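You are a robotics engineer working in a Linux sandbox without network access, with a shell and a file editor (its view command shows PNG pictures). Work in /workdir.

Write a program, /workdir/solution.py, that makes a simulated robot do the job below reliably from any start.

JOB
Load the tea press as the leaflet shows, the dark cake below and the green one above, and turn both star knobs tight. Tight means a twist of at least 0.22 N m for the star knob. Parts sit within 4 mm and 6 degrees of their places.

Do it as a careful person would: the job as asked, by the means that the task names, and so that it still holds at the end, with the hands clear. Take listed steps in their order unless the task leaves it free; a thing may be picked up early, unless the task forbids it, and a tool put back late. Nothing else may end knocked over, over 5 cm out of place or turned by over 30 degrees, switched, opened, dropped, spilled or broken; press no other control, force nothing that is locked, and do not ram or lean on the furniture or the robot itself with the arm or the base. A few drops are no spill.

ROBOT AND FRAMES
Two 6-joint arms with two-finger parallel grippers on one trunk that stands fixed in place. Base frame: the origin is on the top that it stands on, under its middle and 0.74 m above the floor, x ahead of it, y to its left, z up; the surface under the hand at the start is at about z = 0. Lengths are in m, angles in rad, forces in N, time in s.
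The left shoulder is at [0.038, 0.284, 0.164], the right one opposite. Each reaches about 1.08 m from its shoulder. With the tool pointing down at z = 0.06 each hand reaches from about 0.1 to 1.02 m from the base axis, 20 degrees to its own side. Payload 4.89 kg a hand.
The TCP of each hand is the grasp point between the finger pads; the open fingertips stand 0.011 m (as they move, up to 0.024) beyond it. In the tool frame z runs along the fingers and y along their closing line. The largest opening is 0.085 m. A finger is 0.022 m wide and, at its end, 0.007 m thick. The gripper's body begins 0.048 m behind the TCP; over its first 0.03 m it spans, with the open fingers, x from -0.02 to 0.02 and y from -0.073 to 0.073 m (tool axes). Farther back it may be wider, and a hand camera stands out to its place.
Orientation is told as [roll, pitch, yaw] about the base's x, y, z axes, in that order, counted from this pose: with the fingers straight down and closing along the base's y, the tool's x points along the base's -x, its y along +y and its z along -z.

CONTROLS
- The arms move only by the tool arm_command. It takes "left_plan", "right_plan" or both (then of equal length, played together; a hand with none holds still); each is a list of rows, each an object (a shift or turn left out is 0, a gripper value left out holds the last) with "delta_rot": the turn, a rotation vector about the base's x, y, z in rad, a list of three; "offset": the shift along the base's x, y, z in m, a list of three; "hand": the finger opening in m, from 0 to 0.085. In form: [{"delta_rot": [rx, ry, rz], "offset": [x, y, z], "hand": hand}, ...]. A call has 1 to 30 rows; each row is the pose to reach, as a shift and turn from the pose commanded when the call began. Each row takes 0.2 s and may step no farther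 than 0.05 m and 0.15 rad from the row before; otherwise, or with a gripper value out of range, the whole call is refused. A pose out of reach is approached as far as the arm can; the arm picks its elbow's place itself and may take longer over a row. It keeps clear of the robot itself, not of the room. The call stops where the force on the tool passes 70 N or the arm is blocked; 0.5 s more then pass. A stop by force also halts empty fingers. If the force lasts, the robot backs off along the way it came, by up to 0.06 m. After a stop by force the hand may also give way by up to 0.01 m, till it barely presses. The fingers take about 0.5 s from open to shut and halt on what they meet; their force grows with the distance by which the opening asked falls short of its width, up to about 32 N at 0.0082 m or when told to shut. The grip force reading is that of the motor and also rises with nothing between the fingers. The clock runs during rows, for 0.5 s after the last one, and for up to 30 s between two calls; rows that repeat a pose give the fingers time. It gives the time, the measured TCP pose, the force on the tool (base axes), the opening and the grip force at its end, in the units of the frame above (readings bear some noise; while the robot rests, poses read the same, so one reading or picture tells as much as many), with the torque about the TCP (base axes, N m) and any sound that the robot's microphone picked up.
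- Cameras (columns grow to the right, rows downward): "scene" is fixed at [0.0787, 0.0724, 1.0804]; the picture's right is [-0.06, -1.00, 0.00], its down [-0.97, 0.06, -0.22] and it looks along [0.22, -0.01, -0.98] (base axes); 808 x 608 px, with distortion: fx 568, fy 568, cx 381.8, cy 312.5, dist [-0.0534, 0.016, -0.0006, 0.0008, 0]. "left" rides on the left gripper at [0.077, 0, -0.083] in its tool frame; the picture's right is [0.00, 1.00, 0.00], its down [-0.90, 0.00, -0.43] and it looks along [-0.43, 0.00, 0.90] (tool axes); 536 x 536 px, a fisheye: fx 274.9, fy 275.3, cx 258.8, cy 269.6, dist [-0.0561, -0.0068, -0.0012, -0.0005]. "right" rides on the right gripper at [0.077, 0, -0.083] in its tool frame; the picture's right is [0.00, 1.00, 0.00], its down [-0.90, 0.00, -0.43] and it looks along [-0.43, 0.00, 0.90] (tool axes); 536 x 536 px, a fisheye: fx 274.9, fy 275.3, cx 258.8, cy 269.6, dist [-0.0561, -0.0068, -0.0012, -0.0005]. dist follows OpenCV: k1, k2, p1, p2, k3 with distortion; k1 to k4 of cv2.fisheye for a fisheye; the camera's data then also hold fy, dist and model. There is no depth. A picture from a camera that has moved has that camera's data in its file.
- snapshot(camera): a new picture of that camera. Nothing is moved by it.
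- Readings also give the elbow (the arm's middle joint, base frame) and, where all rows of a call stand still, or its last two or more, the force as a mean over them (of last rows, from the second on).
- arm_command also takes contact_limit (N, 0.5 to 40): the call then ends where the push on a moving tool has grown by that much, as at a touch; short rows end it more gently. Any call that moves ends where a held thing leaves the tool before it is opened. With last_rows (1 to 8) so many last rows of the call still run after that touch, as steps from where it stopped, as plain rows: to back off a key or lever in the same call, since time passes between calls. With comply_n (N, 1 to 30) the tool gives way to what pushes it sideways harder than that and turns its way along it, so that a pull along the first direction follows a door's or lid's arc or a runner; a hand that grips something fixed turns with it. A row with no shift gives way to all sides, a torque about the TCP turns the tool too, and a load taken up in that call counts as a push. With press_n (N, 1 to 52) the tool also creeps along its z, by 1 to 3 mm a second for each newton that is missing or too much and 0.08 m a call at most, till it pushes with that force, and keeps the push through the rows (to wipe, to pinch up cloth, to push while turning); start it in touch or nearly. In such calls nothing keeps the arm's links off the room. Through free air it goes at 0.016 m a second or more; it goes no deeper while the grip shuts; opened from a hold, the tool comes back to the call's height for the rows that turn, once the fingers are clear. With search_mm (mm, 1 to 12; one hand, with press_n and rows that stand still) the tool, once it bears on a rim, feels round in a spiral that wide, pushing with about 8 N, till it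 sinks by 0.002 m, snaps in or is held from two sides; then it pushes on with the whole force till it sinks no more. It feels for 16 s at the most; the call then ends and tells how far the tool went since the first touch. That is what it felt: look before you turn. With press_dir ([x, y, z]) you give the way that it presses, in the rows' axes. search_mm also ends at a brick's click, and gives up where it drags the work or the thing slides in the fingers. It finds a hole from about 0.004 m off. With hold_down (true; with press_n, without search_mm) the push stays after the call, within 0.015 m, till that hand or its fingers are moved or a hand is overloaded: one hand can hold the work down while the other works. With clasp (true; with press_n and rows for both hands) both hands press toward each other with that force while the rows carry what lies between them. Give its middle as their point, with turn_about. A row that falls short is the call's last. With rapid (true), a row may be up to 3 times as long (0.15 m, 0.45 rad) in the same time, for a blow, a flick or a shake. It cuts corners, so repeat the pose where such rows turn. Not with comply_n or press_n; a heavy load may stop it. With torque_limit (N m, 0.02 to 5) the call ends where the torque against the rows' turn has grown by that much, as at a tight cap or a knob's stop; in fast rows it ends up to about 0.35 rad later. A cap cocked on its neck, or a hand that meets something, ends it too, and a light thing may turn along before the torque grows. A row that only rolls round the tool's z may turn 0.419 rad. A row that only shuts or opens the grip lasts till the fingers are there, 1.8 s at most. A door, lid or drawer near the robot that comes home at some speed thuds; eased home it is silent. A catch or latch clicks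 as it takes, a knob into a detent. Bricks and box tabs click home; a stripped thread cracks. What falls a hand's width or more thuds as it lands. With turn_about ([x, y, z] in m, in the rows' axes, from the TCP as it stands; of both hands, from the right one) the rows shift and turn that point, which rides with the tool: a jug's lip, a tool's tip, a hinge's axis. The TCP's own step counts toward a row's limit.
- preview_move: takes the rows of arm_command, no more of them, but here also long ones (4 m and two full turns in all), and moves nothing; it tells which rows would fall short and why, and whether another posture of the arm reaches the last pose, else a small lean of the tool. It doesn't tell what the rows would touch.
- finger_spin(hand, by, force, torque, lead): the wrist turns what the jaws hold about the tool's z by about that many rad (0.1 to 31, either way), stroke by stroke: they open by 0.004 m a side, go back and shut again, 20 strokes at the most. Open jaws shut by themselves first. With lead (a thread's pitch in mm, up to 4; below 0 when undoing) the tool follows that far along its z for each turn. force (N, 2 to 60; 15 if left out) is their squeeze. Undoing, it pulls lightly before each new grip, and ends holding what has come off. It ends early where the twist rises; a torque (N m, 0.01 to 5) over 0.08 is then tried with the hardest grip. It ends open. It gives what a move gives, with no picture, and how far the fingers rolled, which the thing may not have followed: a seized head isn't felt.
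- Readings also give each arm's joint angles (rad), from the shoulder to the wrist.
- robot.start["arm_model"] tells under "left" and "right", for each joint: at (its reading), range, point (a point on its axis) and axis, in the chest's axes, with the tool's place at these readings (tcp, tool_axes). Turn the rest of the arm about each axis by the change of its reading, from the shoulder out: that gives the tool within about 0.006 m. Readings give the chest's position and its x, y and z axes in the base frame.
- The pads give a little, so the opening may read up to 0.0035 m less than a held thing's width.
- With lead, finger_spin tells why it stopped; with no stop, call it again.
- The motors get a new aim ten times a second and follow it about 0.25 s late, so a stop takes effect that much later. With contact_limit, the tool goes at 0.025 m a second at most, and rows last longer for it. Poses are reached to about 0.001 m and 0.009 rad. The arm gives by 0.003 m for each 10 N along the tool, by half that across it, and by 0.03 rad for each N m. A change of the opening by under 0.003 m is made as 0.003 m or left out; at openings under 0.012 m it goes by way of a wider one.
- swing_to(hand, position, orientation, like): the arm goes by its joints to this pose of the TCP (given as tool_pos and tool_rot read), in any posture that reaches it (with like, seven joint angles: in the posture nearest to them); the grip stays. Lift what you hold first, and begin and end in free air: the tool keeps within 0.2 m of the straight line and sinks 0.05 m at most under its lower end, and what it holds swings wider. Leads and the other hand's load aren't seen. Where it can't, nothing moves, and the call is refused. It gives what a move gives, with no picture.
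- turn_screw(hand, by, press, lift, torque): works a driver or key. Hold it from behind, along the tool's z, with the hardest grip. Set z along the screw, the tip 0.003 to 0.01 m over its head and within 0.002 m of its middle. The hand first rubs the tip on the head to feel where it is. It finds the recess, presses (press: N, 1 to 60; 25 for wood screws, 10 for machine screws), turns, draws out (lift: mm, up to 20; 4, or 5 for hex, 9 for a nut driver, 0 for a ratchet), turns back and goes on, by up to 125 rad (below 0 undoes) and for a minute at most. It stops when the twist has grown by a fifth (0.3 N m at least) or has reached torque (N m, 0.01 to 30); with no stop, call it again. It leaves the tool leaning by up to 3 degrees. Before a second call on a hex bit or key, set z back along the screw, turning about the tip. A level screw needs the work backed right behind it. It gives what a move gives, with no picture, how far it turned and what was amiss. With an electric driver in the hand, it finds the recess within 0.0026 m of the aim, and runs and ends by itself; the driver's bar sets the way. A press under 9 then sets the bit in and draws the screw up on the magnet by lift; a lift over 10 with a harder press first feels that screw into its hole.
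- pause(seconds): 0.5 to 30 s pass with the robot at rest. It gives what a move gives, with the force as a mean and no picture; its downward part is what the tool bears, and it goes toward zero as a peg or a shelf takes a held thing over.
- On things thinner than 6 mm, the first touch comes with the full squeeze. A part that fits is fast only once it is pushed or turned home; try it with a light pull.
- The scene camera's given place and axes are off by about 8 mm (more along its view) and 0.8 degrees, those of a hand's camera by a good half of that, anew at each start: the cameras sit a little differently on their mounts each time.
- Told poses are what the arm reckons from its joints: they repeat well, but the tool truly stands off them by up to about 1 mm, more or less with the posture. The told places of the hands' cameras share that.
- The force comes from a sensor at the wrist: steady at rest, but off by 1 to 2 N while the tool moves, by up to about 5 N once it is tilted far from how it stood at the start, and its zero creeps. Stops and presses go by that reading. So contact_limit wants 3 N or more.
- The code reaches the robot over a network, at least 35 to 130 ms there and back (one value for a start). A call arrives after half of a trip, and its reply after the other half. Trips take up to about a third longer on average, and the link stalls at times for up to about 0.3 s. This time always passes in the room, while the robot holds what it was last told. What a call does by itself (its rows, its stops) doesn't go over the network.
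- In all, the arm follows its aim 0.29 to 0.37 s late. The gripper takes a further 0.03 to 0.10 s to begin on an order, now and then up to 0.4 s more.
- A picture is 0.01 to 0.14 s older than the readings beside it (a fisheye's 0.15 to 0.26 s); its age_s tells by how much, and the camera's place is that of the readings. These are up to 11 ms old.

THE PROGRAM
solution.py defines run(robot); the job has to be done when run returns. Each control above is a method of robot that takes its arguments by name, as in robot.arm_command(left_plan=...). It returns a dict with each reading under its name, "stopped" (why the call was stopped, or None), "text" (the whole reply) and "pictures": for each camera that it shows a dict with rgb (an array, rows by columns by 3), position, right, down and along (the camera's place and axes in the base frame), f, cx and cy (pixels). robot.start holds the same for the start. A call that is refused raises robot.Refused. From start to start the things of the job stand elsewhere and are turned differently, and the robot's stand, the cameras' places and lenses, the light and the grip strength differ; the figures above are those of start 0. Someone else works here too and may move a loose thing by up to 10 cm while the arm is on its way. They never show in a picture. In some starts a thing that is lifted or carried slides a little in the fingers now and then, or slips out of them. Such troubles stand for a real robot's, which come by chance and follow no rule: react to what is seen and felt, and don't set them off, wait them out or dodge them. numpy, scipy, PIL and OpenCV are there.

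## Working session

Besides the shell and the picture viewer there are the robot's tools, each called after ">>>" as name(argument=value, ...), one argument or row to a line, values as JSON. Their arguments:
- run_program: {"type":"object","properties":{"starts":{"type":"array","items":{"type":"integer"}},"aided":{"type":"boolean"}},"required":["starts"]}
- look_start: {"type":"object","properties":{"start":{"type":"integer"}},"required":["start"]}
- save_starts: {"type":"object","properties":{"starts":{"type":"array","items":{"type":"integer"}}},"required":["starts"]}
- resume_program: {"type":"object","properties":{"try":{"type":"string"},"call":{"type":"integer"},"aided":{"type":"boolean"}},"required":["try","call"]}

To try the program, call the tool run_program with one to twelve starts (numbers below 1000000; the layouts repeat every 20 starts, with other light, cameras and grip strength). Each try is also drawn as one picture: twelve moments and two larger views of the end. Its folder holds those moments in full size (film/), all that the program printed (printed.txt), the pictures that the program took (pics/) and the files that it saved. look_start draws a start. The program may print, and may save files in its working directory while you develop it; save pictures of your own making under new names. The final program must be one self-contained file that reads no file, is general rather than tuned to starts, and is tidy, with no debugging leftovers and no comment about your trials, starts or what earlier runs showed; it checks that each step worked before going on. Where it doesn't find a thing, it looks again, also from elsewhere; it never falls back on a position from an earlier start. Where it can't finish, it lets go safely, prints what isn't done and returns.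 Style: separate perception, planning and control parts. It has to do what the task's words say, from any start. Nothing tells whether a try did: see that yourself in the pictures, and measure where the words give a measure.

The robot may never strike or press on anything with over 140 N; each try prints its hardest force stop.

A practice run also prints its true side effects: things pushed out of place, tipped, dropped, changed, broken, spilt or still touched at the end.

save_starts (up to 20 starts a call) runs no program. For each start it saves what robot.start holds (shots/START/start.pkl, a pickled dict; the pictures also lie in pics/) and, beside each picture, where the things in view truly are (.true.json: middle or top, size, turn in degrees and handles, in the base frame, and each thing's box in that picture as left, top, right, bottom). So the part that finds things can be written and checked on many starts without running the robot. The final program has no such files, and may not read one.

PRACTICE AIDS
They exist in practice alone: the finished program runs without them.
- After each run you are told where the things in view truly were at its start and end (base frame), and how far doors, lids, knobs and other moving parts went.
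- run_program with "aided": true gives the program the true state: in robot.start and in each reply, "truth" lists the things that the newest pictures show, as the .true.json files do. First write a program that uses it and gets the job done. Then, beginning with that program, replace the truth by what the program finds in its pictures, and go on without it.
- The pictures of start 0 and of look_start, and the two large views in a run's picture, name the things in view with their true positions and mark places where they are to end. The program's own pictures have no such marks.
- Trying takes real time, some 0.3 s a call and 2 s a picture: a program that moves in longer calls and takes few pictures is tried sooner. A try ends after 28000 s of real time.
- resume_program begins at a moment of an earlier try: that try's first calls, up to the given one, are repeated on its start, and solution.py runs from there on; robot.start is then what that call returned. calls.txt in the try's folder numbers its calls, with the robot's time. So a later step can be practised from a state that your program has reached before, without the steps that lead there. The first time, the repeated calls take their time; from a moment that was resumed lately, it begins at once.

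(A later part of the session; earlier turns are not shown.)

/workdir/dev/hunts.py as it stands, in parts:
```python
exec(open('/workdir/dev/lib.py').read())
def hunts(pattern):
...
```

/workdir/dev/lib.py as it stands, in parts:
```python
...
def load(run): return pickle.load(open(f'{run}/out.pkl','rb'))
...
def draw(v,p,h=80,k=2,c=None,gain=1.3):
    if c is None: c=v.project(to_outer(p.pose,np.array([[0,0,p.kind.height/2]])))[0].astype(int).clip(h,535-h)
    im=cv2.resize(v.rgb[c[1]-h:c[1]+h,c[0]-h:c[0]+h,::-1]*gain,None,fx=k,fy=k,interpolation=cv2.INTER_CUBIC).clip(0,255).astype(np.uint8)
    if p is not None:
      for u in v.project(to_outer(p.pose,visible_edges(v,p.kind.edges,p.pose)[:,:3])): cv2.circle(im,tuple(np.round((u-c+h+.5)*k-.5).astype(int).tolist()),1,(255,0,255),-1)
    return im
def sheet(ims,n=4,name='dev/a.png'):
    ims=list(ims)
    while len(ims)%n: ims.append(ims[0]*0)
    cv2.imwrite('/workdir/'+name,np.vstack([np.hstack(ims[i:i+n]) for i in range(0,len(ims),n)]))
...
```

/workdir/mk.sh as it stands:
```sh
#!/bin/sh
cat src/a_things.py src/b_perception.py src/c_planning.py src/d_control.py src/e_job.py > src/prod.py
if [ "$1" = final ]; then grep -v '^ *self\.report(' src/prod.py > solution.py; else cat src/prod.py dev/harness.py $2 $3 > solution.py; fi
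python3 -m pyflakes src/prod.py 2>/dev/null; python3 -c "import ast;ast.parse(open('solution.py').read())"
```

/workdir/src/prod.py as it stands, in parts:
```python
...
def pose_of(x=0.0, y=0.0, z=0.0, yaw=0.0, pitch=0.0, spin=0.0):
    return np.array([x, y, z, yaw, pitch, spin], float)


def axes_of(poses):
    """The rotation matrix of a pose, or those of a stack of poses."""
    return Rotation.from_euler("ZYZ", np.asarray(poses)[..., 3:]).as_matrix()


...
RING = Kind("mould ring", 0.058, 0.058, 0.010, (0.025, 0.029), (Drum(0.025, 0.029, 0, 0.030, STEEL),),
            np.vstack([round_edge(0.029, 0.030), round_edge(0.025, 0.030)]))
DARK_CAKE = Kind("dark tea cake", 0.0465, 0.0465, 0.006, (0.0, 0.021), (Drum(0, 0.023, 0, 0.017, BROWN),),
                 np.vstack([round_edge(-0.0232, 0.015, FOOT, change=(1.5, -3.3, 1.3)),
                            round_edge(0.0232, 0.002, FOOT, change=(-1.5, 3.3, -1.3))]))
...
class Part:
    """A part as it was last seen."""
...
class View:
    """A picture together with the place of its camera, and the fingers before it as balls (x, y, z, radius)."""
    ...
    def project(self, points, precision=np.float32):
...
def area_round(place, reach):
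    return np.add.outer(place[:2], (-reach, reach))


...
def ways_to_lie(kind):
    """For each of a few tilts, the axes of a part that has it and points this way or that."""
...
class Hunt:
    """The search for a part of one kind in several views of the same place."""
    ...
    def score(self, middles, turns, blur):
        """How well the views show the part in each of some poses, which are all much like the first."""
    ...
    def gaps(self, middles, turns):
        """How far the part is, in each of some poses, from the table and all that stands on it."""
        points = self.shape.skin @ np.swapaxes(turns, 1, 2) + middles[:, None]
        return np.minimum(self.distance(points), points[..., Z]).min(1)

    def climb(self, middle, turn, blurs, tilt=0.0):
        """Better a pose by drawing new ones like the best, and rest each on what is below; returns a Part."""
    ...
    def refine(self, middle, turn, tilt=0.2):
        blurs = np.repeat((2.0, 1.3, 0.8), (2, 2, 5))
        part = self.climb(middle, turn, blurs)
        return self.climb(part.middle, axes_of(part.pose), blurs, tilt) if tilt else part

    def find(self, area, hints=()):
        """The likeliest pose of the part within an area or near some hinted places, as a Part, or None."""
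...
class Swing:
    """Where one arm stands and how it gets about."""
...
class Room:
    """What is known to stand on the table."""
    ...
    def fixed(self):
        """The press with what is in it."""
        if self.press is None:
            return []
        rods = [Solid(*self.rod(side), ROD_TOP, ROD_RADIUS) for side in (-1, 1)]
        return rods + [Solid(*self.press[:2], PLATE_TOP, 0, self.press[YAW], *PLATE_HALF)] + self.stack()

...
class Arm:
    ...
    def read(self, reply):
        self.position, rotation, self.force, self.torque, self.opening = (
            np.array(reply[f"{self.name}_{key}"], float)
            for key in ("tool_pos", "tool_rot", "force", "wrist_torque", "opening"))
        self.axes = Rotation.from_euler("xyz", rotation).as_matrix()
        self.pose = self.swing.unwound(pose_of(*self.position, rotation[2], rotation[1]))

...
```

```bash
cd /workdir && cat > dev/t22.py <<'E'
exec(open('/workdir/dev/lib.py').read())
np.set_printoptions(precision=3)
corr=np.array([-0.0022,-0.0051,-0.0101,-0.0033,-0.0005,0.0061])
def V(n):
    p=json.load(open(f'/workdir/runs/023_start48/pics/{n:03d}_right.json')); p['rgb']=cv2.imread(f'/workdir/runs/023_start48/pics/{n:03d}_right.png')[...,::-1]
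    return View(p,corr)
print(open('/workdir/runs/023_start48/log.txt').read()[:700])
views=[V(n) for n in (161,164,169)] if len(sys.argv)>1 else [V(n) for n in (157,161,164)]
sw=[Swing((0.06,0.42)),Swing((0.06,-0.42))]; room=Room(sw)
room.press=pose_of(0.3645,-0.05,0,1.5)
room.fitted=[Part(RING,room.press+pose_of(z=0.016))]
h=Hunt(views,DARK_CAKE,partial(room.distance,solids=room.robot+room.fixed()))
p=h.find(area_round(room.press,0.25),[np.r_[room.press[:2],0.046+0.0085]])
print(p.middle,np.degrees(p.pose[3:]),p.trust)
ims=[]
for v in views:
    c=v.project(np.array([0.364,-0.053,0.047])).astype(int).clip(80,455)
    ims.append(draw(v,None,c=c))
sheet(ims,3)
E
python3 dev/t22.py
```

```text
[35 49] calibrated 8 [-0.0001  0.0001] [-0.0007  0.0012  0.0045 -0.002   0.001   0.0007] 0.2046 
[72 112] calibrated 8 [0.     0.0001] [-0.0022 -0.0051 -0.0101 -0.0033 -0.0005  0.0061] 0.202 
[72 112] survey [array([ 0.3654, -0.0519,  1.5705]), array([ 0.3646, -0.05  ,  1.5701])] leaflet [ 0.5658 -0.1329  0.     -0.0709  0.      0.    ] 
      ring(0.219,-0.041) t0.96 e1 | ring(0.164,0.132) t0.84 e4 | plunger(0.471,-0.220) t0.98 e1 | knob(0.182,-0.276) t0.96 e1 | green(0.327,-0.301) t0.91 e2 | cap(0.273,0.245) t0.90 e2 | knob(0.485,-0.363) t0.89 e2 | plunger(0.186,-0.140) t0.86 e2 | bar(0.475,0.011) t0.82 e0 | dark(0.362,0.119) t0.79 e1
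[72 112] == mould ring
[74 124] reach right [ 0.2195 -0
[0.413 0.119 0.009] [102.329   0.      0.   ] 0.7857408335705375
```

View /workdir/dev/a.png

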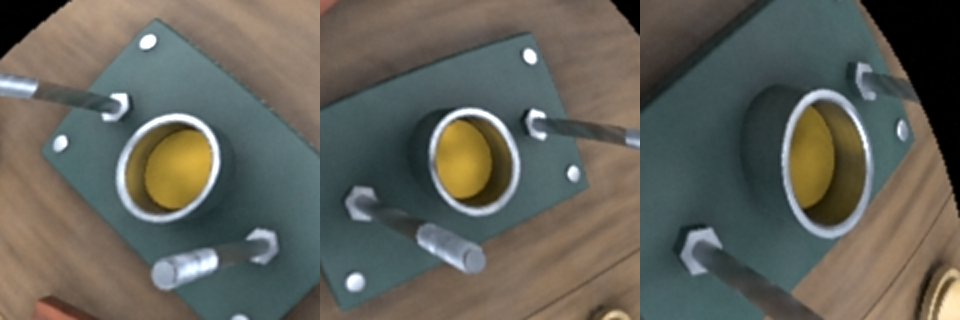

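```bash
cd /workdir && sed -i 's/(157,161,164)/(179,183,186)/' dev/t22.py && python3 dev/t22.py | tail -1
```

```text
[ 0.365 -0.052  0.04 ] [  97.532    7.458 -111.576] 0.4922365899373404
```

View /workdir/dev/a.png

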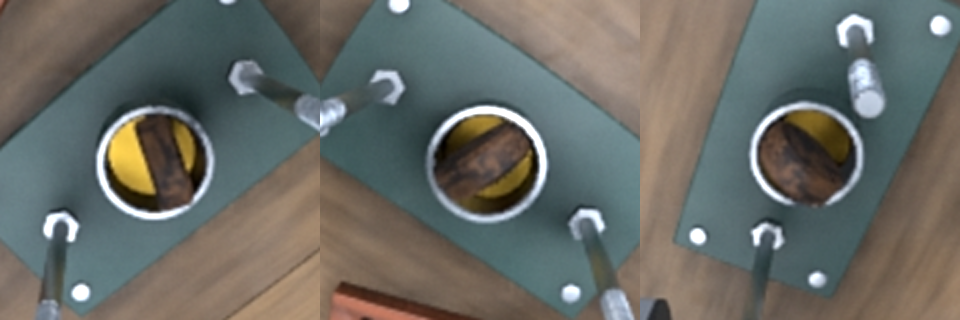

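```bash
cd /workdir && cat >> dev/t22.py <<'E'
places=h.places(area_round(room.press,0.25),3); print(places)
places+= [np.r_[room.press[:2],0.046+0.0085]]
for turns in ways_to_lie(DARK_CAKE):
    R=[h.climb(place,turn,(3.,2.,2.)) for place in places for turn in turns]
    f=min(R,key=distrust); g=h.refine(f.middle,axes_of(f.pose))
    print(f.middle,np.degrees(f.pose[3:5]),f.trust,'->',g.middle,np.degrees(g.pose[3:5]),g.trust)
for turn in ways_to_lie(DARK_CAKE)[2][:6]:
    m=np.array([[0.3645,-0.051,0.0473]]); print(h.score(m,turn[None],1.3),h.gaps(m,turn[None]))
E
python3 dev/t22.py | tail -11
```

```text
[ 0.365 -0.052  0.04 ] [  97.532    7.458 -111.576] 0.4922365899373404
[array([ 0.365, -0.05 ,  0.048]), array([ 0.37 , -0.07 ,  0.024]), array([ 0.185, -0.27 ,  0.024])]
[ 0.365 -0.051  0.041] [0. 0.] 0.5743579618788068 -> [ 0.365 -0.052  0.04 ] [97.532  7.458] 0.4922365899373404
[ 0.365 -0.052  0.046] [87.608 45.   ] 0.5313111255938404 -> [ 0.365 -0.052  0.043] [93.603 25.514] 0.4815161668059314
[ 0.364 -0.055  0.047] [-110.833   90.   ] 0.4734959414622726 -> [ 0.363 -0.053  0.047] [-112.841   88.642] 0.48838421022470885
[-0.021] [0.]
[0.131] [0.]
[0.32] [0.]
[0.211] [0.]
[0.067] [0.]
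[0.022] [0.]
```

```bash
cd /workdir && ./mk.sh dev && (for i in $(seq 1 200); do sleep 30; echo "$(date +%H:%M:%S) $(free -m | awk '/Mem/{print $3}') $(pgrep -c python)"; done > /tmp/mem.log 2>&1 &) ; echo ok
```

```text
ok
```

>>> run_program(
  starts=[81,82,85,93,95,96,97,80,83,87,89,91],
  aided=true,
)

```text
start 81: the program ran to its end; ended at 831 s after 442 calls; force stops 0; side effects: none; picture: runs/024_start81/film.png
truly, at the start (base frame, m): mould ring middle [0.432, 0.21, 0.015], turned -99.0 degrees; dark tea cake middle [0.034, 0.179, 0.009], turned 121.0 degrees; plunger middle [0.347, 0.306, 0.012], turned 87.0 degrees; mould ring middle [0.215, -0.249, 0.015], turned 14.0 degrees; green tea cake middle [0.458, -0.092, 0.009], turned -128.0 degrees; plunger middle [0.433, 0.045, 0.012], turned 131.0 degrees; pressure cap middle [0.25, 0.35, 0.011], turned 157.0 degrees; yoke bar middle [0.166, 0.149, 0.009], turned -78.0 degrees; star knob middle [0.259, -0.123, 0.012], turned 36.0 degrees; star knob middle [0.333, -0.081, 0.012], turned -89.0 degrees; leaflet middle [0.649, 0.007, 0.133], turned -89.0 degrees
truly, at the end (base frame, m): mould ring middle [0.315, 0.101, 0.031], turned -99.0 degrees; plunger middle [0.314, 0.101, 0.094], turned 132.0 degrees; mould ring middle [0.315, 0.1, 0.072], turned 40.0 degrees; plunger middle [0.315, 0.101, 0.053], turned 117.0 degrees; pressure cap middle [0.315, 0.101, 0.111], turned 162.0 degrees; yoke bar middle [0.315, 0.101, 0.131], turned -90.0 degrees; star knob middle [0.315, 0.165, 0.152], turned -92.0 degrees; star knob middle [0.315, 0.035, 0.152], turned 108.0 degrees; leaflet middle [0.649, 0.007, 0.133], turned -89.0 degrees

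start 82: the program ran to its end; ended at 1079 s after 559 calls; force stops 0; side effects: none; picture: runs/024_start82/film.png
truly, at the start (base frame, m): mould ring middle [0.327, 0.232, 0.015], turned 33.0 degrees; dark tea cake middle [0.305, 0.374, 0.009], turned 39.0 degrees; plunger middle [0.343, 0.468, 0.012], turned -19.0 degrees; mould ring middle [0.476, 0.158, 0.015], turned -125.0 degrees; green tea cake middle [0.294, -0.161, 0.009], turned -54.0 degrees; plunger middle [0.402, -0.155, 0.012], turned 111.0 degrees; pressure cap middle [0.109, 0.236, 0.011], turned -6.0 degrees; yoke bar middle [0.113, 0.029, 0.009], turned -77.0 degrees; star knob middle [0.263, -0.376, 0.012], turned -105.0 degrees; star knob middle [0.474, 0.023, 0.012], turned -2.0 degrees; leaflet middle [0.654, 0.097, 0.133], turned -86.0 degrees
truly, at the end (base frame, m): mould ring middle [0.366, 0.05, 0.031], turned 18.0 degrees; plunger middle [0.365, 0.051, 0.094], turned -49.0 degrees; mould ring middle [0.365, 0.05, 0.072], turned -155.0 degrees; pressure cap middle [0.365, 0.05, 0.111], turned -1.0 degrees; yoke bar middle [0.366, 0.05, 0.131], turned -90.0 degrees; star knob middle [0.365, -0.015, 0.152], turned 104.0 degrees; star knob middle [0.365, 0.115, 0.152], turned -103.0 degrees; leaflet middle [0.654, 0.097, 0.133], turned -86.0 degrees

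start 85: the program ran to its end; ended at 977 s after 527 calls; force stops 0; side effects: none; picture: runs/024_start85/film.png
truly, at the start (base frame, m): mould ring middle [0.199, 0.231, 0.015], turned 38.0 degrees; dark tea cake middle [0.397, 0.398, 0.009], turned -83.0 degrees; plunger middle [0.069, 0.166, 0.012], turned 94.0 degrees; mould ring middle [0.362, -0.127, 0.015], turned 74.0 degrees; green tea cake middle [0.422, -0.03, 0.009], turned 85.0 degrees; plunger middle [0.156, -0.053, 0.012], turned -4.0 degrees; pressure cap middle [0.27, 0.439, 0.011], turned 28.0 degrees; yoke bar middle [0.415, 0.253, 0.009], turned 131.0 degrees; star knob middle [0.171, 0.039, 0.012], turned 29.0 degrees; star knob middle [0.443, -0.301, 0.012], turned -158.0 degrees; leaflet middle [0.603, 0.053, 0.133], turned -90.0 degrees
truly, at the end (base frame, m): mould ring middle [0.316, 0.101, 0.031], turned 30.0 degrees; plunger middle [0.316, 0.102, 0.094], turned 68.0 degrees; mould ring middle [0.316, 0.102, 0.072], turned 73.0 degrees; plunger middle [0.316, 0.101, 0.053], turned 10.0 degrees; pressure cap middle [0.317, 0.103, 0.111], turned 39.0 degrees; yoke bar middle [0.316, 0.1, 0.131], turned 90.0 degrees; star knob middle [0.315, 0.035, 0.152], turned -131.0 degrees; star knob middle [0.315, 0.165, 0.152], turned 103.0 degrees; leaflet middle [0.603, 0.053, 0.133], turned -90.0 degrees

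start 93: the program ran to its end; ended at 860 s after 439 calls; force stops 0; side effects: none; picture: runs/024_start93/film.png
truly, at the start (base frame, m): mould ring middle [0.356, 0.005, 0.015], turned -143.0 degrees; dark tea cake middle [0.28, 0.362, 0.009], turned 145.0 degrees; plunger middle [0.285, 0.271, 0.012], turned 52.0 degrees; mould ring middle [0.286, -0.116, 0.015], turned -30.0 degrees; green tea cake middle [0.388, -0.245, 0.009], turned 154.0 degrees; plunger middle [0.232, -0.351, 0.012], turned -147.0 degrees; pressure cap middle [0.184, 0.374, 0.011], turned -22.0 degrees; yoke bar middle [0.115, -0.113, 0.009], turned -90.0 degrees; star knob middle [0.11, 0.039, 0.012], turned 61.0 degrees; star knob middle [0.195, -0.209, 0.012], turned -106.0 degrees; leaflet middle [0.553, -0.033, 0.133], turned -96.0 degrees
truly, at the end (base frame, m): mould ring middle [0.266, 0.051, 0.031], turned 172.0 degrees; plunger middle [0.266, 0.05, 0.053], turned 36.0 degrees; mould ring middle [0.266, 0.05, 0.072], turned -44.0 degrees; plunger middle [0.265, 0.05, 0.094], turned -152.0 degrees; pressure cap middle [0.265, 0.051, 0.111], turned -73.0 degrees; yoke bar middle [0.265, 0.049, 0.131], turned -90.0 degrees; star knob middle [0.265, -0.015, 0.152], turned -107.0 degrees; star knob middle [0.265, 0.115, 0.152], turned 128.0 degrees; leaflet middle [0.553, -0.033, 0.133], turned -96.0 degrees

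start 95: the program ran to its end; ended at 947 s after 512 calls; force stops 0; side effects: none; picture: runs/024_start95/film.png
truly, at the start (base frame, m): mould ring middle [0.125, 0.121, 0.015], turned -19.0 degrees; dark tea cake middle [0.099, 0.034, 0.009], turned 101.0 degrees; plunger middle [0.376, -0.115, 0.012], turned 6.0 degrees; mould ring middle [0.22, -0.314, 0.015], turned -106.0 degrees; green tea cake middle [0.317, -0.264, 0.009], turned 56.0 degrees; plunger middle [0.285, -0.153, 0.012], turned 61.0 degrees; pressure cap middle [0.512, 0.277, 0.011], turned -72.0 degrees; yoke bar middle [0.392, 0.093, 0.009], turned 119.0 degrees; star knob middle [0.148, -0.077, 0.012], turned -158.0 degrees; star knob middle [0.319, -0.441, 0.012], turned -86.0 degrees; leaflet middle [0.587, -0.093, 0.133], turned -86.0 degrees
truly, at the end (base frame, m): mould ring middle [0.265, 0.0, 0.031], turned -49.0 degrees; plunger middle [0.264, -0.001, 0.094], turned 5.0 degrees; mould ring middle [0.264, -0.001, 0.072], turned -92.0 degrees; plunger middle [0.265, -0.001, 0.053], turned 31.0 degrees; pressure cap middle [0.264, -0.002, 0.111], turned -28.0 degrees; yoke bar middle [0.266, 0.0, 0.131], turned 90.0 degrees; star knob middle [0.265, -0.065, 0.152], turned -50.0 degrees; star knob middle [0.265, 0.065, 0.152], turned 129.0 degrees; leaflet middle [0.587, -0.093, 0.133], turned -86.0 degrees

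start 96: the program ran to its end; ended at 787 s after 452 calls; force stops 0; side effects: none; picture: runs/024_start96/film.png
truly, at the start (base frame, m): mould ring middle [0.216, 0.297, 0.015], turned -93.0 degrees; dark tea cake middle [0.225, 0.154, 0.009], turned 18.0 degrees; plunger middle [0.481, 0.21, 0.012], turned -127.0 degrees; mould ring middle [0.411, -0.006, 0.015], turned 6.0 degrees; green tea cake middle [0.116, -0.083, 0.009], turned 18.0 degrees; plunger middle [0.319, 0.176, 0.012], turned 30.0 degrees; pressure cap middle [0.376, 0.329, 0.011], turned -40.0 degrees; yoke bar middle [0.207, -0.031, 0.009], turned -75.0 degrees; star knob middle [0.334, -0.191, 0.012], turned 8.0 degrees; star knob middle [0.293, -0.289, 0.012], turned 62.0 degrees; leaflet middle [0.609, -0.116, 0.133], turned -103.0 degrees
truly, at the end (base frame, m): mould ring middle [0.317, 0.0, 0.072], turned -108.0 degrees; dark tea cake middle [0.316, -0.001, 0.032], turned 5.0 degrees; plunger middle [0.316, -0.001, 0.094], turned -127.0 degrees; mould ring middle [0.315, 0.0, 0.031], turned -40.0 degrees; green tea cake middle [0.316, -0.001, 0.073], turned 18.0 degrees; plunger middle [0.316, 0.0, 0.053], turned 33.0 degrees; pressure cap middle [0.316, 0.0, 0.111], turned -40.0 degrees; yoke bar middle [0.315, -0.001, 0.131], turned -90.0 degrees; star knob middle [0.315, 0.065, 0.152], turned -48.0 degrees; star knob middle [0.315, -0.065, 0.152], turned -62.0 degrees; leaflet middle [0.609, -0.116, 0.133], turned -103.0 degrees

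start 97: the program ran to its end; ended at 850 s after 503 calls; force stops 0; side effects: none; picture: runs/024_start97/film.png
truly, at the start (base frame, m): mould ring middle [0.325, 0.265, 0.015], turned 13.0 degrees; dark tea cake middle [0.412, 0.361, 0.009], turned 143.0 degrees; plunger middle [0.174, 0.178, 0.012], turned -137.0 degrees; mould ring middle [0.274, -0.255, 0.015], turned 121.0 degrees; green tea cake middle [0.464, -0.282, 0.009], turned -36.0 degrees; plunger middle [0.458, -0.094, 0.012], turned -6.0 degrees; pressure cap middle [0.202, 0.039, 0.011], turned 157.0 degrees; yoke bar middle [0.464, 0.059, 0.009], turned -104.0 degrees; star knob middle [0.279, -0.053, 0.012], turned 41.0 degrees; star knob middle [0.455, -0.184, 0.012], turned 99.0 degrees; leaflet middle [0.66, 0.165, 0.133], turned -103.0 degrees
truly, at the end (base frame, m): mould ring middle [0.366, 0.05, 0.031], turned -3.0 degrees; plunger middle [0.365, 0.048, 0.094], turned -137.0 degrees; mould ring middle [0.365, 0.049, 0.072], turned 153.0 degrees; green tea cake middle [0.365, 0.049, 0.073], turned 12.0 degrees; plunger middle [0.365, 0.049, 0.053], turned 38.0 degrees; pressure cap middle [0.364, 0.047, 0.111], turned 158.0 degrees; yoke bar middle [0.365, 0.049, 0.131], turned -90.0 degrees; star knob middle [0.365, -0.015, 0.152], turned -62.0 degrees; star knob middle [0.365, 0.115, 0.152], turned -44.0 degrees; leaflet middle [0.66, 0.165, 0.133], turned -103.0 degrees

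start 80: the program did not end by itself; ended at 128 s after 77 calls; force stops 0; side effects: none; picture: runs/024_start80/film.png
truly, at the start (base frame, m): mould ring middle [0.432, 0.061, 0.015], turned -159.0 degrees; dark tea cake middle [0.286, 0.331, 0.009], turned 177.0 degrees; plunger middle [0.426, 0.32, 0.012], turned -98.0 degrees; mould ring middle [0.283, -0.139, 0.015], turned 74.0 degrees; green tea cake middle [0.38, -0.145, 0.009], turned 70.0 degrees; plunger middle [0.17, -0.243, 0.012], turned 97.0 degrees; pressure cap middle [0.181, 0.211, 0.011], turned -104.0 degrees; yoke bar middle [0.18, 0.057, 0.009], turned -87.0 degrees; star knob middle [0.334, -0.355, 0.012], turned 138.0 degrees; star knob middle [0.09, 0.037, 0.012], turned 130.0 degrees; leaflet middle [0.613, 0.154, 0.133], turned -83.0 degrees
truly, at the end (base frame, m): mould ring middle [0.432, 0.061, 0.015], turned -159.0 degrees; dark tea cake middle [0.286, 0.331, 0.009], turned 177.0 degrees; plunger middle [0.426, 0.32, 0.012], turned -98.0 degrees; mould ring middle [0.283, -0.139, 0.015], turned 74.0 degrees; green tea cake middle [0.38, -0.145, 0.009], turned 70.0 degrees; plunger middle [0.17, -0.243, 0.012], turned 97.0 degrees; pressure cap middle [0.181, 0.211, 0.011], turned -104.0 degrees; yoke bar middle [0.18, 0.057, 0.009], turned -87.0 degrees; star knob middle [0.334, -0.355, 0.012], turned 138.0 degrees; star knob middle [0.09, 0.037, 0.012], turned 130.0 degrees; leaflet middle [0.613, 0.154, 0.133], turned -83.0 degrees

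start 83: the program ran to its end; ended at 906 s after 440 calls; force stops 0; side effects: none; picture: runs/024_start83/film.png
truly, at the start (base frame, m): mould ring middle [0.256, 0.08, 0.015], turned -53.0 degrees; dark tea cake middle [0.041, -0.1, 0.009], turned -99.0 degrees; plunger middle [0.343, 0.194, 0.012], turned -140.0 degrees; mould ring middle [0.064, -0.193, 0.015], turned -87.0 degrees; green tea cake middle [0.152, -0.174, 0.009], turned -150.0 degrees; plunger middle [0.274, -0.124, 0.012], turned 150.0 degrees; pressure cap middle [0.176, 0.196, 0.011], turned 15.0 degrees; yoke bar middle [0.028, 0.149, 0.009], turned 59.0 degrees; star knob middle [0.333, -0.365, 0.012], turned -170.0 degrees; star knob middle [0.241, -0.336, 0.012], turned -125.0 degrees; leaflet middle [0.457, -0.092, 0.133], turned -95.0 degrees
truly, at the end (base frame, m): mould ring middle [0.165, 0.0, 0.031], turned -99.0 degrees; plunger middle [0.165, 0.0, 0.053], turned -155.0 degrees; mould ring middle [0.165, 0.0, 0.072], turned -92.0 degrees; plunger middle [0.165, 0.0, 0.094], turned 150.0 degrees; pressure cap middle [0.166, -0.001, 0.111], turned 19.0 degrees; yoke bar middle [0.164, 0.0, 0.131], turned 90.0 degrees; star knob middle [0.165, 0.065, 0.152], turned 68.0 degrees; star knob middle [0.165, -0.065, 0.152], turned 98.0 degrees; leaflet middle [0.457, -0.092, 0.133], turned -95.0 degrees

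start 87: the program ran to its end; ended at 788 s after 448 calls; force stops 0; side effects: none; picture: runs/024_start87/film.png
truly, at the start (base frame, m): mould ring middle [0.151, 0.081, 0.015], turned 161.0 degrees; dark tea cake middle [0.507, 0.269, 0.009], turned -31.0 degrees; plunger middle [0.358, 0.147, 0.012], turned -29.0 degrees; mould ring middle [0.405, -0.445, 0.015], turned -154.0 degrees; green tea cake middle [0.24, -0.216, 0.009], turned -127.0 degrees; plunger middle [0.501, -0.05, 0.012], turned 172.0 degrees; pressure cap middle [0.184, 0.273, 0.011], turned -21.0 degrees; yoke bar middle [0.234, -0.07, 0.009], turned -99.0 degrees; star knob middle [0.515, 0.027, 0.012], turned -62.0 degrees; star knob middle [0.323, -0.279, 0.012], turned -84.0 degrees; leaflet middle [0.71, 0.062, 0.133], turned -89.0 degrees
truly, at the end (base frame, m): mould ring middle [0.365, -0.05, 0.031], turned 146.0 degrees; plunger middle [0.366, -0.05, 0.094], turned -30.0 degrees; mould ring middle [0.366, -0.049, 0.072], turned -169.0 degrees; green tea cake middle [0.365, -0.05, 0.073], turned -130.0 degrees; plunger middle [0.366, -0.049, 0.053], turned 172.0 degrees; pressure cap middle [0.367, -0.05, 0.111], turned -21.0 degrees; yoke bar middle [0.366, -0.05, 0.131], turned -90.0 degrees; star knob middle [0.365, -0.115, 0.152], turned 102.0 degrees; star knob middle [0.365, 0.015, 0.152], turned 177.0 degrees; leaflet middle [0.71, 0.062, 0.133], turned -89.0 degrees

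start 89: the program ran to its end; ended at 876 s after 439 calls; force stops 0; side effects: none; picture: runs/024_start89/film.png
truly, at the start (base frame, m): mould ring middle [0.328, 0.218, 0.015], turned -5.0 degrees; dark tea cake middle [0.375, 0.459, 0.009], turned 106.0 degrees; plunger middle [0.133, 0.146, 0.012], turned 172.0 degrees; mould ring middle [0.5, -0.052, 0.015], turned -34.0 degrees; green tea cake middle [0.338, -0.293, 0.009], turned 66.0 degrees; plunger middle [0.375, -0.177, 0.012], turned 173.0 degrees; pressure cap middle [0.229, 0.327, 0.011], turned -139.0 degrees; yoke bar middle [0.245, -0.073, 0.009], turned 81.0 degrees; star knob middle [0.404, 0.193, 0.012], turned -13.0 degrees; star knob middle [0.497, -0.206, 0.012], turned 8.0 degrees; leaflet middle [0.678, 0.063, 0.133], turned -97.0 degrees
truly, at the end (base frame, m): mould ring middle [0.367, 0.051, 0.072], turned -6.0 degrees; plunger middle [0.366, 0.052, 0.094], turned 170.0 degrees; mould ring middle [0.365, 0.05, 0.031], turned -19.0 degrees; plunger middle [0.366, 0.051, 0.053], turned 170.0 degrees; pressure cap middle [0.366, 0.051, 0.111], turned -135.0 degrees; yoke bar middle [0.366, 0.05, 0.131], turned 90.0 degrees; star knob middle [0.365, -0.015, 0.152], turned -63.0 degrees; star knob middle [0.365, 0.115, 0.152], turned -90.0 degrees; leaflet middle [0.678, 0.063, 0.133], turned -97.0 degrees

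start 91: the program ran to its end; ended at 861 s after 479 calls; force stops 0; side effects: none; picture: runs/024_start91/film.png
truly, at the start (base frame, m): mould ring middle [0.513, -0.078, 0.015], turned -1.0 degrees; dark tea cake middle [0.378, 0.274, 0.009], turned 52.0 degrees; plunger middle [0.391, 0.143, 0.012], turned 10.0 degrees; mould ring middle [0.479, -0.417, 0.015], turned 70.0 degrees; green tea cake middle [0.225, -0.362, 0.009], turned 55.0 degrees; plunger middle [0.209, -0.073, 0.012], turned 59.0 degrees; pressure cap middle [0.506, 0.299, 0.011], turned -43.0 degrees; yoke bar middle [0.247, 0.144, 0.009], turned -114.0 degrees; star knob middle [0.26, -0.176, 0.012], turned -118.0 degrees; star knob middle [0.395, -0.256, 0.012], turned 4.0 degrees; leaflet middle [0.707, -0.07, 0.133], turned -89.0 degrees
truly, at the end (base frame, m): mould ring middle [0.366, -0.05, 0.031], turned -1.0 degrees; plunger middle [0.366, -0.049, 0.094], turned -20.0 degrees; mould ring middle [0.366, -0.05, 0.072], turned 106.0 degrees; plunger middle [0.366, -0.05, 0.053], turned 58.0 degrees; pressure cap middle [0.366, -0.049, 0.111], turned 2.0 degrees; yoke bar middle [0.366, -0.049, 0.131], turned -90.0 degrees; star knob middle [0.365, -0.115, 0.152], turned 51.0 degrees; star knob middle [0.365, 0.015, 0.152], turned -26.0 degrees; leaflet middle [0.707, -0.07, 0.133], turned -89.0 degrees
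```

```bash
cd /workdir; sort -k2 -n /tmp/mem.log | tail -3; head -30 /tmp/mem.log | tr '\n' ';'; echo; cat runs/024_start80/printed.txt | tail -20; cat runs/024_start80/log.txt; tail -5 runs/024_start80/calls.txt; ls runs/024_start80; for d in runs/024_*; do echo $d $(tail -1 $d/log.txt); done
```

```text
15:17:20 3769 23
15:16:20 3823 23
15:13:22 3934 25
15:08:22 346 1;15:08:52 347 1;15:09:22 846 17;15:09:52 1327 25;15:10:22 1595 25;15:10:52 2153 25;15:11:22 2666 25;15:11:52 3001 25;15:12:22 3156 25;15:12:52 3580 25;15:13:22 3934 25;15:15:50 3731 24;15:16:20 3823 23;15:16:50 3745 23;15:17:20 3769 23;15:17:50 3718 23;15:18:20 3658 23;15:18:50 3662 23;15:19:21 3616 23;15:19:51 3623 23;15:20:21 3617 23;15:20:51 3573 23;15:21:21 3573 23;15:21:51 3600 23;15:22:21 3597 23;15:22:51 3605 23;15:23:21 3607 23;15:23:51 3599 23;15:24:21 3605 23;15:24:51 3603 23;
[35 50] calibrated 8 [ 0. -0.] [-0.0066 -0.0006 -0.0064 -0.012  -0.0028 -0.0013] 0.202 
[72 111] calibrated 8 [-0.  0.] [ 0.0019  0.0024  0.0062 -0.0004  0.0004  0.0067] 0.2053 
[72 111] survey [array([0.3152, 0.051 , 1.5708]), array([0.3156, 0.0499, 1.5706])] leaflet [0.5181 0.1429 0.     0.1284 0.     0.    ] wall 0.4844 
      cap(0.204,0.189) t0.58 e32 | ring(0.283,-0.139) t0.95 e0 | ring(0.429,0.057) t0.71 e5 | plunger(0.170,-0.243) t0.98 e0 | plunger(0.429,0.322) t0.97 e4 | knob(0.335,-0.355) t0.95 e1 | green(0.380,-0.145) t0.93 e0 | bar(0.181,0.057) t0.93 e1 | dark(0.288,0.332) t0.87 e2 | cap(0.183,0.212) t0.87 e2 | knob(0.091,0.038) t0.86 e1
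[72 111] == mould ring
[74 123] reach right [ 0.2833 -0.139   0.0298  0.526   0.    ]
73 119.4 s preview_move
74 123.4 s arm_command
75 123.5 s snapshot
76 125.7 s arm_command
77 128.0 s arm_command
calls.txt
film
film.png
log.txt
pics
printed.txt
solution.py
runs/024_start80 [74 123] reach right [ 0.2833 -0.139 0.0298 0.526 0. ]
runs/024_start81 [442 831] end 2063.633 MB 405
runs/024_start82 [559 1079] end 2764.5496 MB 365
runs/024_start83 [440 906] end 2316.9584 MB 370
runs/024_start85 [527 977] end 2540.8143 MB 385
runs/024_start87 [448 788] end 2096.872 MB 368
runs/024_start89 [439 876] end 2251.3573 MB 371
runs/024_start91 [479 861] end 2293.1266 MB 372
runs/024_start93 [439 860] end 2157.603 MB 365
runs/024_start95 [512 947] end 2415.8057 MB 371
runs/024_start96 [452 787] end 2049.2072 MB 409
runs/024_start97 [503 850] end 2322.5963 MB 408
```

```bash
cd /workdir && cat dev/ev.py; N=14 python3 dev/ev.py runs/024_* | cut -c1-200
```

```text
import sys,re,glob
# brief list of notable events of runs
for run in sorted(sys.argv[1:],key=lambda r:(r.split('_')[0],int(r.split('start')[1]))):
    print('##',run[5:]); tag='';n=0;last=None
    for l in open(run+'/log.txt'):
        l=l.rstrip()
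        if '] == ' in l: tag=l.split('== ')[1].split()[0 if 'tea' in l else -1]; continue
        show=any(w in l for w in('TROUBLE','SOUND','ODD','Traceback','Error','close False','SWEEP','REFUSED','NOTE')) or ('STOP' in l and 'left the tool' not in l)
        m=re.search(r'slide \[(.*?)\] \[(.*?)\].*believed \[(.*?)\] tilt (\d+)',l)
        if m:
            s=[float(x) for x in m[1].split()];t=[float(x) for x in m[3].split()]
            show=max(map(abs,s))>0.002 or max(map(abs,t))>2 or int(m[4])>1 or abs(float(m[2].split()[0]))>0.06
        key=re.sub(r'[-\d.\s]+','',l)[:30]
        if show and key!=last and n<int(__import__('os').environ.get('N',14)): print('  ',tag,re.sub(r' +',' ',l)[:150]); n+=1; last=key
## 024_start80
## 024_start81
   dark [103 175] NOTE aside right [ 0.1568 -0.0833 0.0084] [0.791 0.309]
   dark [112 191] NOTE examined [ 0.155 -0.083 0.008] tilt 0 t0.94 [([0.156, -0.084, 0.009], 0)]
   green [184 332] slide [0. 0. 0.0002] [0. 0.] | true-believed [2.3 0.1 0.5] tilt 0
## 024_start82
   plunger [181 322] TROUBLE the plunger slipped from the jaws [ 0.3432 0.4689 0.0724 0.602 -0.003 0. ] | true-believed [ -0.2 4.5 -45.1] tilt 0
   plunger [194 346] NOTE examined [0.339 0.474 0.012] tilt 0 t0.91 [([0.34, 0.472, 0.012], 0)]
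   bar [238 445] NOTE DRAG [0.1133 0.0299 0.009 ]
   bar [238 445] TROUBLE the yoke bar is out of reach [0.3657 0.0506 0.2148 1.313 0.005 0. ]
   bar [251 468] NOTE HUNT [0.111 0.029 0.027] tilt 14 t0.43 | err [-2. 0. 18.] true tilt 0 6s
   bar [251 468] NOTE examined None [([0.113, 0.029, 0.009], 0)]
   bar [251 468] SWEEP right
   bar [282 549] NOTE aside right [0.1599 0.1111 0.0089] [1.576 0.559]
   bar [291 564] NOTE examined [0.161 0.111 0.009] tilt 0 t0.87 [([0.16, 0.11, 0.009], 0)]
## 024_start83
   ring [84 160] TROUBLE the mould ring slipped from the jaws [ 0.1668 -0.001 0.0748 2.358 0.002 0. ] | true-believed [ 1. 0.4 -28.5] tilt 0
   ring [93 178] NOTE felt top -0.0001
   green [172 353] slide [0. 0. 0.] [0. 0.] | true-believed [2.1 0.3 0. ] tilt 0
## 024_start85
   ring [82 145] TROUBLE the mould ring slipped from the jaws [ 0.201 0.2304 0.0753 1.831 -0.007 0. ] | true-believed [ 0.5 -6.9 -44.6] tilt 0
   ring [95 166] NOTE examined [0.208 0.234 0.015] tilt 0 t0.91 [([0.207, 0.234, 0.015], 0)]
   plunger [211 384] NOTE aside left [ 0.1604 -0.0762 0.0119] [-1.577 0.302]
   plunger [220 400] NOTE examined [ 0.161 -0.075 0.012] tilt 0 t0.97 [([0.16, -0.077, 0.012], 0)]
   cap [256 462] NOTE aside left [0.4378 0.3972 0.0114] [0.785 0.312]
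   cap [265 477] NOTE examined [0.437 0.397 0.012] tilt 0 t1.00 [([0.437, 0.396, 0.011], 0)]
   bar [292 523] TROUBLE the yoke bar slipped from the jaws [ 0.4015 0.2211 0.1619 -1.002 -0.002 0. ] | true-believed [ -24.2 36. -134.2] tilt 0
   bar [305 542] NOTE examined [0.419 0.262 0.009] tilt 0 t0.96 [([0.419, 0.26, 0.009], 0)]
## 024_start87
   green [158 261] close False [ 0.2395 -0.2145 0.0085] 0.83 lean 0.0 0.0624
   green [167 276] NOTE HUNT [ 0.3 -0.205 0.008] tilt 0 t1.11 | err [ 0. 2. -1.] true tilt 0 3s
   green [167 276] NOTE examined [ 0.3 -0.205 0.008] tilt 0 t1.11 [([0.3, -0.207, 0.009], 0)]
## 024_start89
   knob [387 798] STOP stopped in row 8 (right hand): the torque grew by the amount asked; the commanded pose is now the measured one
## 024_start91
   ring [141 243] TROUBLE the mould ring slipped from the jaws [ 0.4831 -0.3254 0.0801 -0.381 0. 0. ] | true-believed [ 29.6 -78.1 -50.1] tilt 0
   ring [154 262] NOTE examined [ 0.482 -0.409 0.015] tilt 0 t0.94 [([0.482, -0.409, 0.015], 0)]
   bar [258 458] STOP stopped in row 2 (left hand): it sank and bears again, or is held from two sides; the commanded pose is now the measured one
   bar [258 458] NOTE felt [ 0.0005 -0.0013 -0.0347] -0.0009 [-1.1 -0.6 1.7] | true-believed [-0.5 -0.1 0.9] tilt 0
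   bar [259 459] NOTE lower yoke bar -0.0009 [-0.6 -0.5 1.5] | true-believed [-0.5 -0.2 0.9] tilt 0
## 024_start93
   cap [215 405] NOTE aside right [0.1976 0.283 0.0114] [ 2.355 -0.304]
   cap [224 420] NOTE examined [0.197 0.284 0.012] tilt 0 t0.99 [([0.196, 0.284, 0.011], 0)]
   bar [261 489] STOP stopped in row 2 (right hand): it sank and bears again, or is held from two sides; the commanded pose is now the measured one
   bar [261 489] NOTE felt [-0.0007 -0.0006 -0.034 ] -0.001 [0.1 1.7 0.9] | true-believed [-0.7 0.4 1. ] tilt 0
   bar [262 490] NOTE lower yoke bar -0.001 [0.4 1. 1. ] | true-believed [-0.8 0.4 1. ] tilt 0
   knob [420 831] STOP stopped in row 9 (left hand): the torque grew by the amount asked; the commanded pose is now the measured one
## 024_start95
   dark [105 189] NOTE aside right [0.1171 0.1566 0.0086] [0.785 0.299]
   dark [114 204] NOTE examined [0.116 0.156 0.008] tilt 0 t0.97 [([0.117, 0.157, 0.009], 0)]
   dark [123 224] close False [0.1164 0.1564 0.0085] 0.97 lean 0.0 0.0624
   dark [132 237] NOTE examined [0.094 0.096 0.008] tilt 0 t0.98 [([0.095, 0.097, 0.009], 0)]
   knob [326 586] NOTE aside right [ 0.4371 -0.3967 0.0176] [-0.787 0.287]
   knob [335 601] NOTE examined [ 0.437 -0.396 0.018] tilt 0 t0.96 [([0.437, -0.396, 0.012], 0)]
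   knob [462 876] STOP stopped in row 9 (right hand): the torque grew by the amount asked; the commanded pose is now the measured one
## 024_start96
   ring [84 139] slide [ 0. 0. -0.0032] [0. 0.] | true-believed [-0.4 -0.3 -2.8] tilt 0
## 024_start97
   ring [142 232] slide [ 0. 0. -0.0054] [0. 0.] | true-believed [-0.9 0.5 -6.3] tilt 0
   bar [218 351] NOTE aside right [0.1598 0.1146 0.0107] [1.569 0.305]
   bar [227 367] NOTE examined [0.161 0.113 0.009] tilt 0 t0.90 [([0.16, 0.114, 0.009], 0)]
   bar [238 388] TROUBLE the yoke bar slipped from the jaws [ 0.2282 0.1031 0.1366 -1.566 0.002 0. ] | true-believed [ -10.3 -38.8 -108.7] tilt 0
   bar [251 405] NOTE examined [0.19 0.113 0.009] tilt 0 t0.93 [([0.189, 0.113, 0.009], 0)]
```

```bash
cd /workdir && for d in runs/024_*; do echo "$d $(grep -o 'wall [0-9.]*' $d/log.txt) | $(grep ' touch ' $d/log.txt | grep -v 'knob touch' | awk '{print $4,$5}' | tr '\n' ';') | $(grep ' nip ' $d/log.txt | awk '{if($4!=s&&s!="")printf "%s:%s/%s ",s,a,t; s=$4;a=$5;t=$6}END{printf "%s:%s/%s",s,a,t}')"; done; sed -n '/== yoke bar/,/aside/p' runs/024_start82/log.txt | cut -c1-230
```

```text
runs/024_start80 wall 0.4844 |  | :/
runs/024_start81 wall 0.495 | 0.1401 0.142;0.1401 0.142;0.1401 0.142;0.1401 0.1414; | -1:0.51/0.3 1:0.24/0.39 -1:0.12/0.5
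runs/024_start82 wall 0.4843 | 0.1406 0.142;0.1406 0.1423;0.1406 0.142;0.1406 0.1421; | -1:0.54/0.04 1:0.54/0.05 -1:0.54/0.22 1:0.51/0.18 -1:0.12/0.39 1:0.24/0.36
runs/024_start83 wall 0.4744 | 0.1398 0.142;0.1398 0.1424;0.1398 0.142;0.1398 0.1429; | -1:0.51/0.33 1:0.15/0.35 -1:0.21/0.41
runs/024_start85 wall 0.474 | 0.1401 0.142;0.1401 0.1423;0.1401 0.142;0.1401 0.1423; | -1:0.48/0.36 1:0.36/0.35 -1:0.06/0.46 1:0.09/0.42
runs/024_start87 wall 0.4749 | 0.1399 0.142;0.1399 0.142;0.1399 0.142;0.1399 0.1425; | -1:0.51/0.09 1:0.39/0.36 -1:0.06/0.56 1:0.06/0.39
runs/024_start89 wall 0.4745 | 0.1401 0.142;0.1401 0.1421;0.1401 0.142;0.1401 0.1419; | -1:0.48/0.4 1:0.27/0.4 -1:0.06/0.41 1:0.06/0.41
runs/024_start91 wall 0.4747 | 0.1403 0.142;0.1403 0.142;0.1403 0.142;0.1403 0.1423; | -1:0.51/0.13 1:0.48/0.38 -1:0.06/0.41 1:0.06/0.37
runs/024_start93 wall 0.4838 | 0.1399 0.142;0.1399 0.142;0.1399 0.142;0.1399 0.1421; | -1:0.06/0.38 1:0.06/0.42
runs/024_start95 wall 0.476 | 0.14 0.142;0.14 0.1421;0.14 0.142;0.14 0.1422; | -1:0.15/0.35 1:0.27/0.36 -1:0.06/0.58 1:0.24/0.4
runs/024_start96 wall 0.4751 | 0.1402 0.142;0.1402 0.1417;0.1402 0.142;0.1402 0.1421; | -1:0.54/0.11 1:0.51/0.17 -1:0.3/0.36 1:0.15/0.41 -1:0.06/0.4
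runs/024_start97 wall 0.4841 | 0.14 0.142;0.14 0.142;0.14 0.142;0.14 0.142; | -1:0.54/0.03 1:0.54/0.13 -1:0.51/0.14 1:0.18/0.36 -1:0.18/0.38
[238 445] == yoke bar
[238 445] reach right None
[238 445] NOTE DRAG [0.1133 0.0299 0.009 ]
[238 445] reach right None
[238 445] TROUBLE the yoke bar is out of reach [0.3657 0.0506 0.2148 1.313  0.005  0.    ] 
[240 448] == yoke bar
[242 450] seated [-0.0054 -0.0008] 0.001 
[242 450] EXAMINE yoke bar [0.1133 0.0299]
[251 468] NOTE HUNT [0.111 0.029 0.027] tilt 14 t0.43 | err [-2.  0. 18.] true tilt 0 6s
[251 468] NOTE examined None [([0.113, 0.029, 0.009], 0)]
[251 468] SWEEP right
[254 484] SWEEP right
[258 489] preview right hand would fall short: row 14 (row 14: the arm would meet the robot's body; short by 0.024 m and 0.0 rad; another posture of the arm reaches the last pose
[259 489] preview right hand would fall short: row 17, 18 (row 17: the arm would meet the robot's body; short by 0.022 m and 0.0 rad; another posture of the arm reaches the last 
[260 489] preview right hand would fall short: row 18 (row 18: the arm would meet the robot's body; short by 0.024 m and 0.0 rad; another posture of the arm reaches the last pose
[261 489] preview right hand would fall short: row 14, 15 (row 14: the arm would meet the robot's body; short by 0.021 m and 0.0 rad; another posture of the arm reaches the last 
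[265 510] preview left hand would fall short: row 24 (row 24: the arm would meet the robot's body; short by 0.022 m and 0.0 rad; another posture of the arm reaches the last pose)
[266 510] preview left hand would fall short: row 24 (row 24: the arm would meet the robot's body; short by 0.018 m and 0.0 rad; another posture of the arm reaches the last pose)
[270 527] reach right [0.1121 0.0376 0.028  1.7899 0.55  ]
[277 539] close True [0.1141 0.0297 0.009 ] 0.87 lean 0.55 0.0339 
[277 539] SET ASIDE [180.      31.7992]
[282 549] NOTE aside right [0.1599 0.1111 0.0089] [1.576 0.559]
```

```bash
cd /workdir && sed -n 3,4p runs/024_start82/log.txt; grep -n "reach\|examined" runs/024_start82/log.txt | cut -c1-150; for d in runs/024_*; do sed -n 4p $d/log.txt | tr '|' '\n' | awk -v d=$d '{e=substr($3,2)+0; if(e>10) print d,$0}'; done
```

```text
[71 116] survey [array([0.3645, 0.0504, 1.5673]), array([0.3656, 0.0502, 1.5704])] leaflet [0.5589 0.09   0.     0.0732 0.     0.    ] wall 0.4843 
      bar(0.125,-0.001) t0.63 e32 | plunger(0.344,0.473) t0.98 e5 | ring(0.328,0.228) t0.86 e5 | plunger(0.403,-0.154) t0.96 e2 | knob(0.264,-0.375) t0.92 e2 | ring(0.472,0.156) t0.62 e4 | bar(0.113,0.030) t0.91 e1 | knob(0.476,0.023) t0.91 e2 | dark(0.308,0.379) t0.89 e6 | green(0.298,-0.159) t0.83 e4 | cap(0.110,0.238) t0.79 e3
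6:[73 121] reach right [0.328  0.2276 0.0298 1.0476 0.    ]
13:[93 157] reach right [0.3081 0.3785 0.0281 1.0398 0.    ]
20:[113 192] reach right [ 0.4033 -0.1542  0.0273  0.2584  0.    ]
27:[133 226] reach right [ 0.4757  0.1581  0.0298 -0.2602  0.    ]
34:[153 261] reach right [ 0.2921 -0.161   0.0281  0.522   0.    ]
41:[173 310] reach left [0.344  0.4696 0.0273 0.6076 0.    ]
48:[194 346] NOTE examined [0.339 0.474 0.012] tilt 0 t0.91 [([0.34, 0.472, 0.012], 0)]
49:[196 353] reach left [0.3393 0.4737 0.0273 2.454  0.    ]
56:[220 416] reach right [0.1064 0.2366 0.0238 1.225  0.    ]
63:[238 445] reach right None
65:[238 445] reach right None
66:[238 445] TROUBLE the yoke bar is out of reach [0.3657 0.0506 0.2148 1.313  0.005  0.    ] 
71:[251 468] NOTE examined None [([0.113, 0.029, 0.009], 0)]
74:[258 489] preview right hand would fall short: row 14 (row 14: the arm would meet the robot's body; short by 0.024 m and 0.0 rad; another posture o
75:[259 489] preview right hand would fall short: row 17, 18 (row 17: the arm would meet the robot's body; short by 0.022 m and 0.0 rad; another postu
76:[260 489] preview right hand would fall short: row 18 (row 18: the arm would meet the robot's body; short by 0.024 m and 0.0 rad; another posture o
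77:[261 489] preview right hand would fall short: row 14, 15 (row 14: the arm would meet the robot's body; short by 0.021 m and 0.0 rad; another postu
78:[265 510] preview left hand would fall short: row 24 (row 24: the arm would meet the robot's body; short by 0.022 m and 0.0 rad; another posture of
79:[266 510] preview left hand would fall short: row 24 (row 24: the arm would meet the robot's body; short by 0.018 m and 0.0 rad; another posture of
80:[270 527] reach right [0.1121 0.0376 0.028  1.7899 0.55  ]
85:[291 564] NOTE examined [0.161 0.111 0.009] tilt 0 t0.87 [([0.16, 0.11, 0.009], 0)]
86:[293 571] reach right [ 0.1607  0.1105  0.0278 -1.5668  0.    ]
93:[319 638] reach left [ 0.2644 -0.3755  0.0291 -0.9861  0.    ]
101:[336 673] reach left [ 0.4747  0.0234  0.0291 -0.9004  0.    ]
runs/024_start80       cap(0.204,0.189) t0.58 e32 
runs/024_start82       bar(0.125,-0.001) t0.63 e32 
runs/024_start83  bar(0.062,0.202) t0.53 e63 
```

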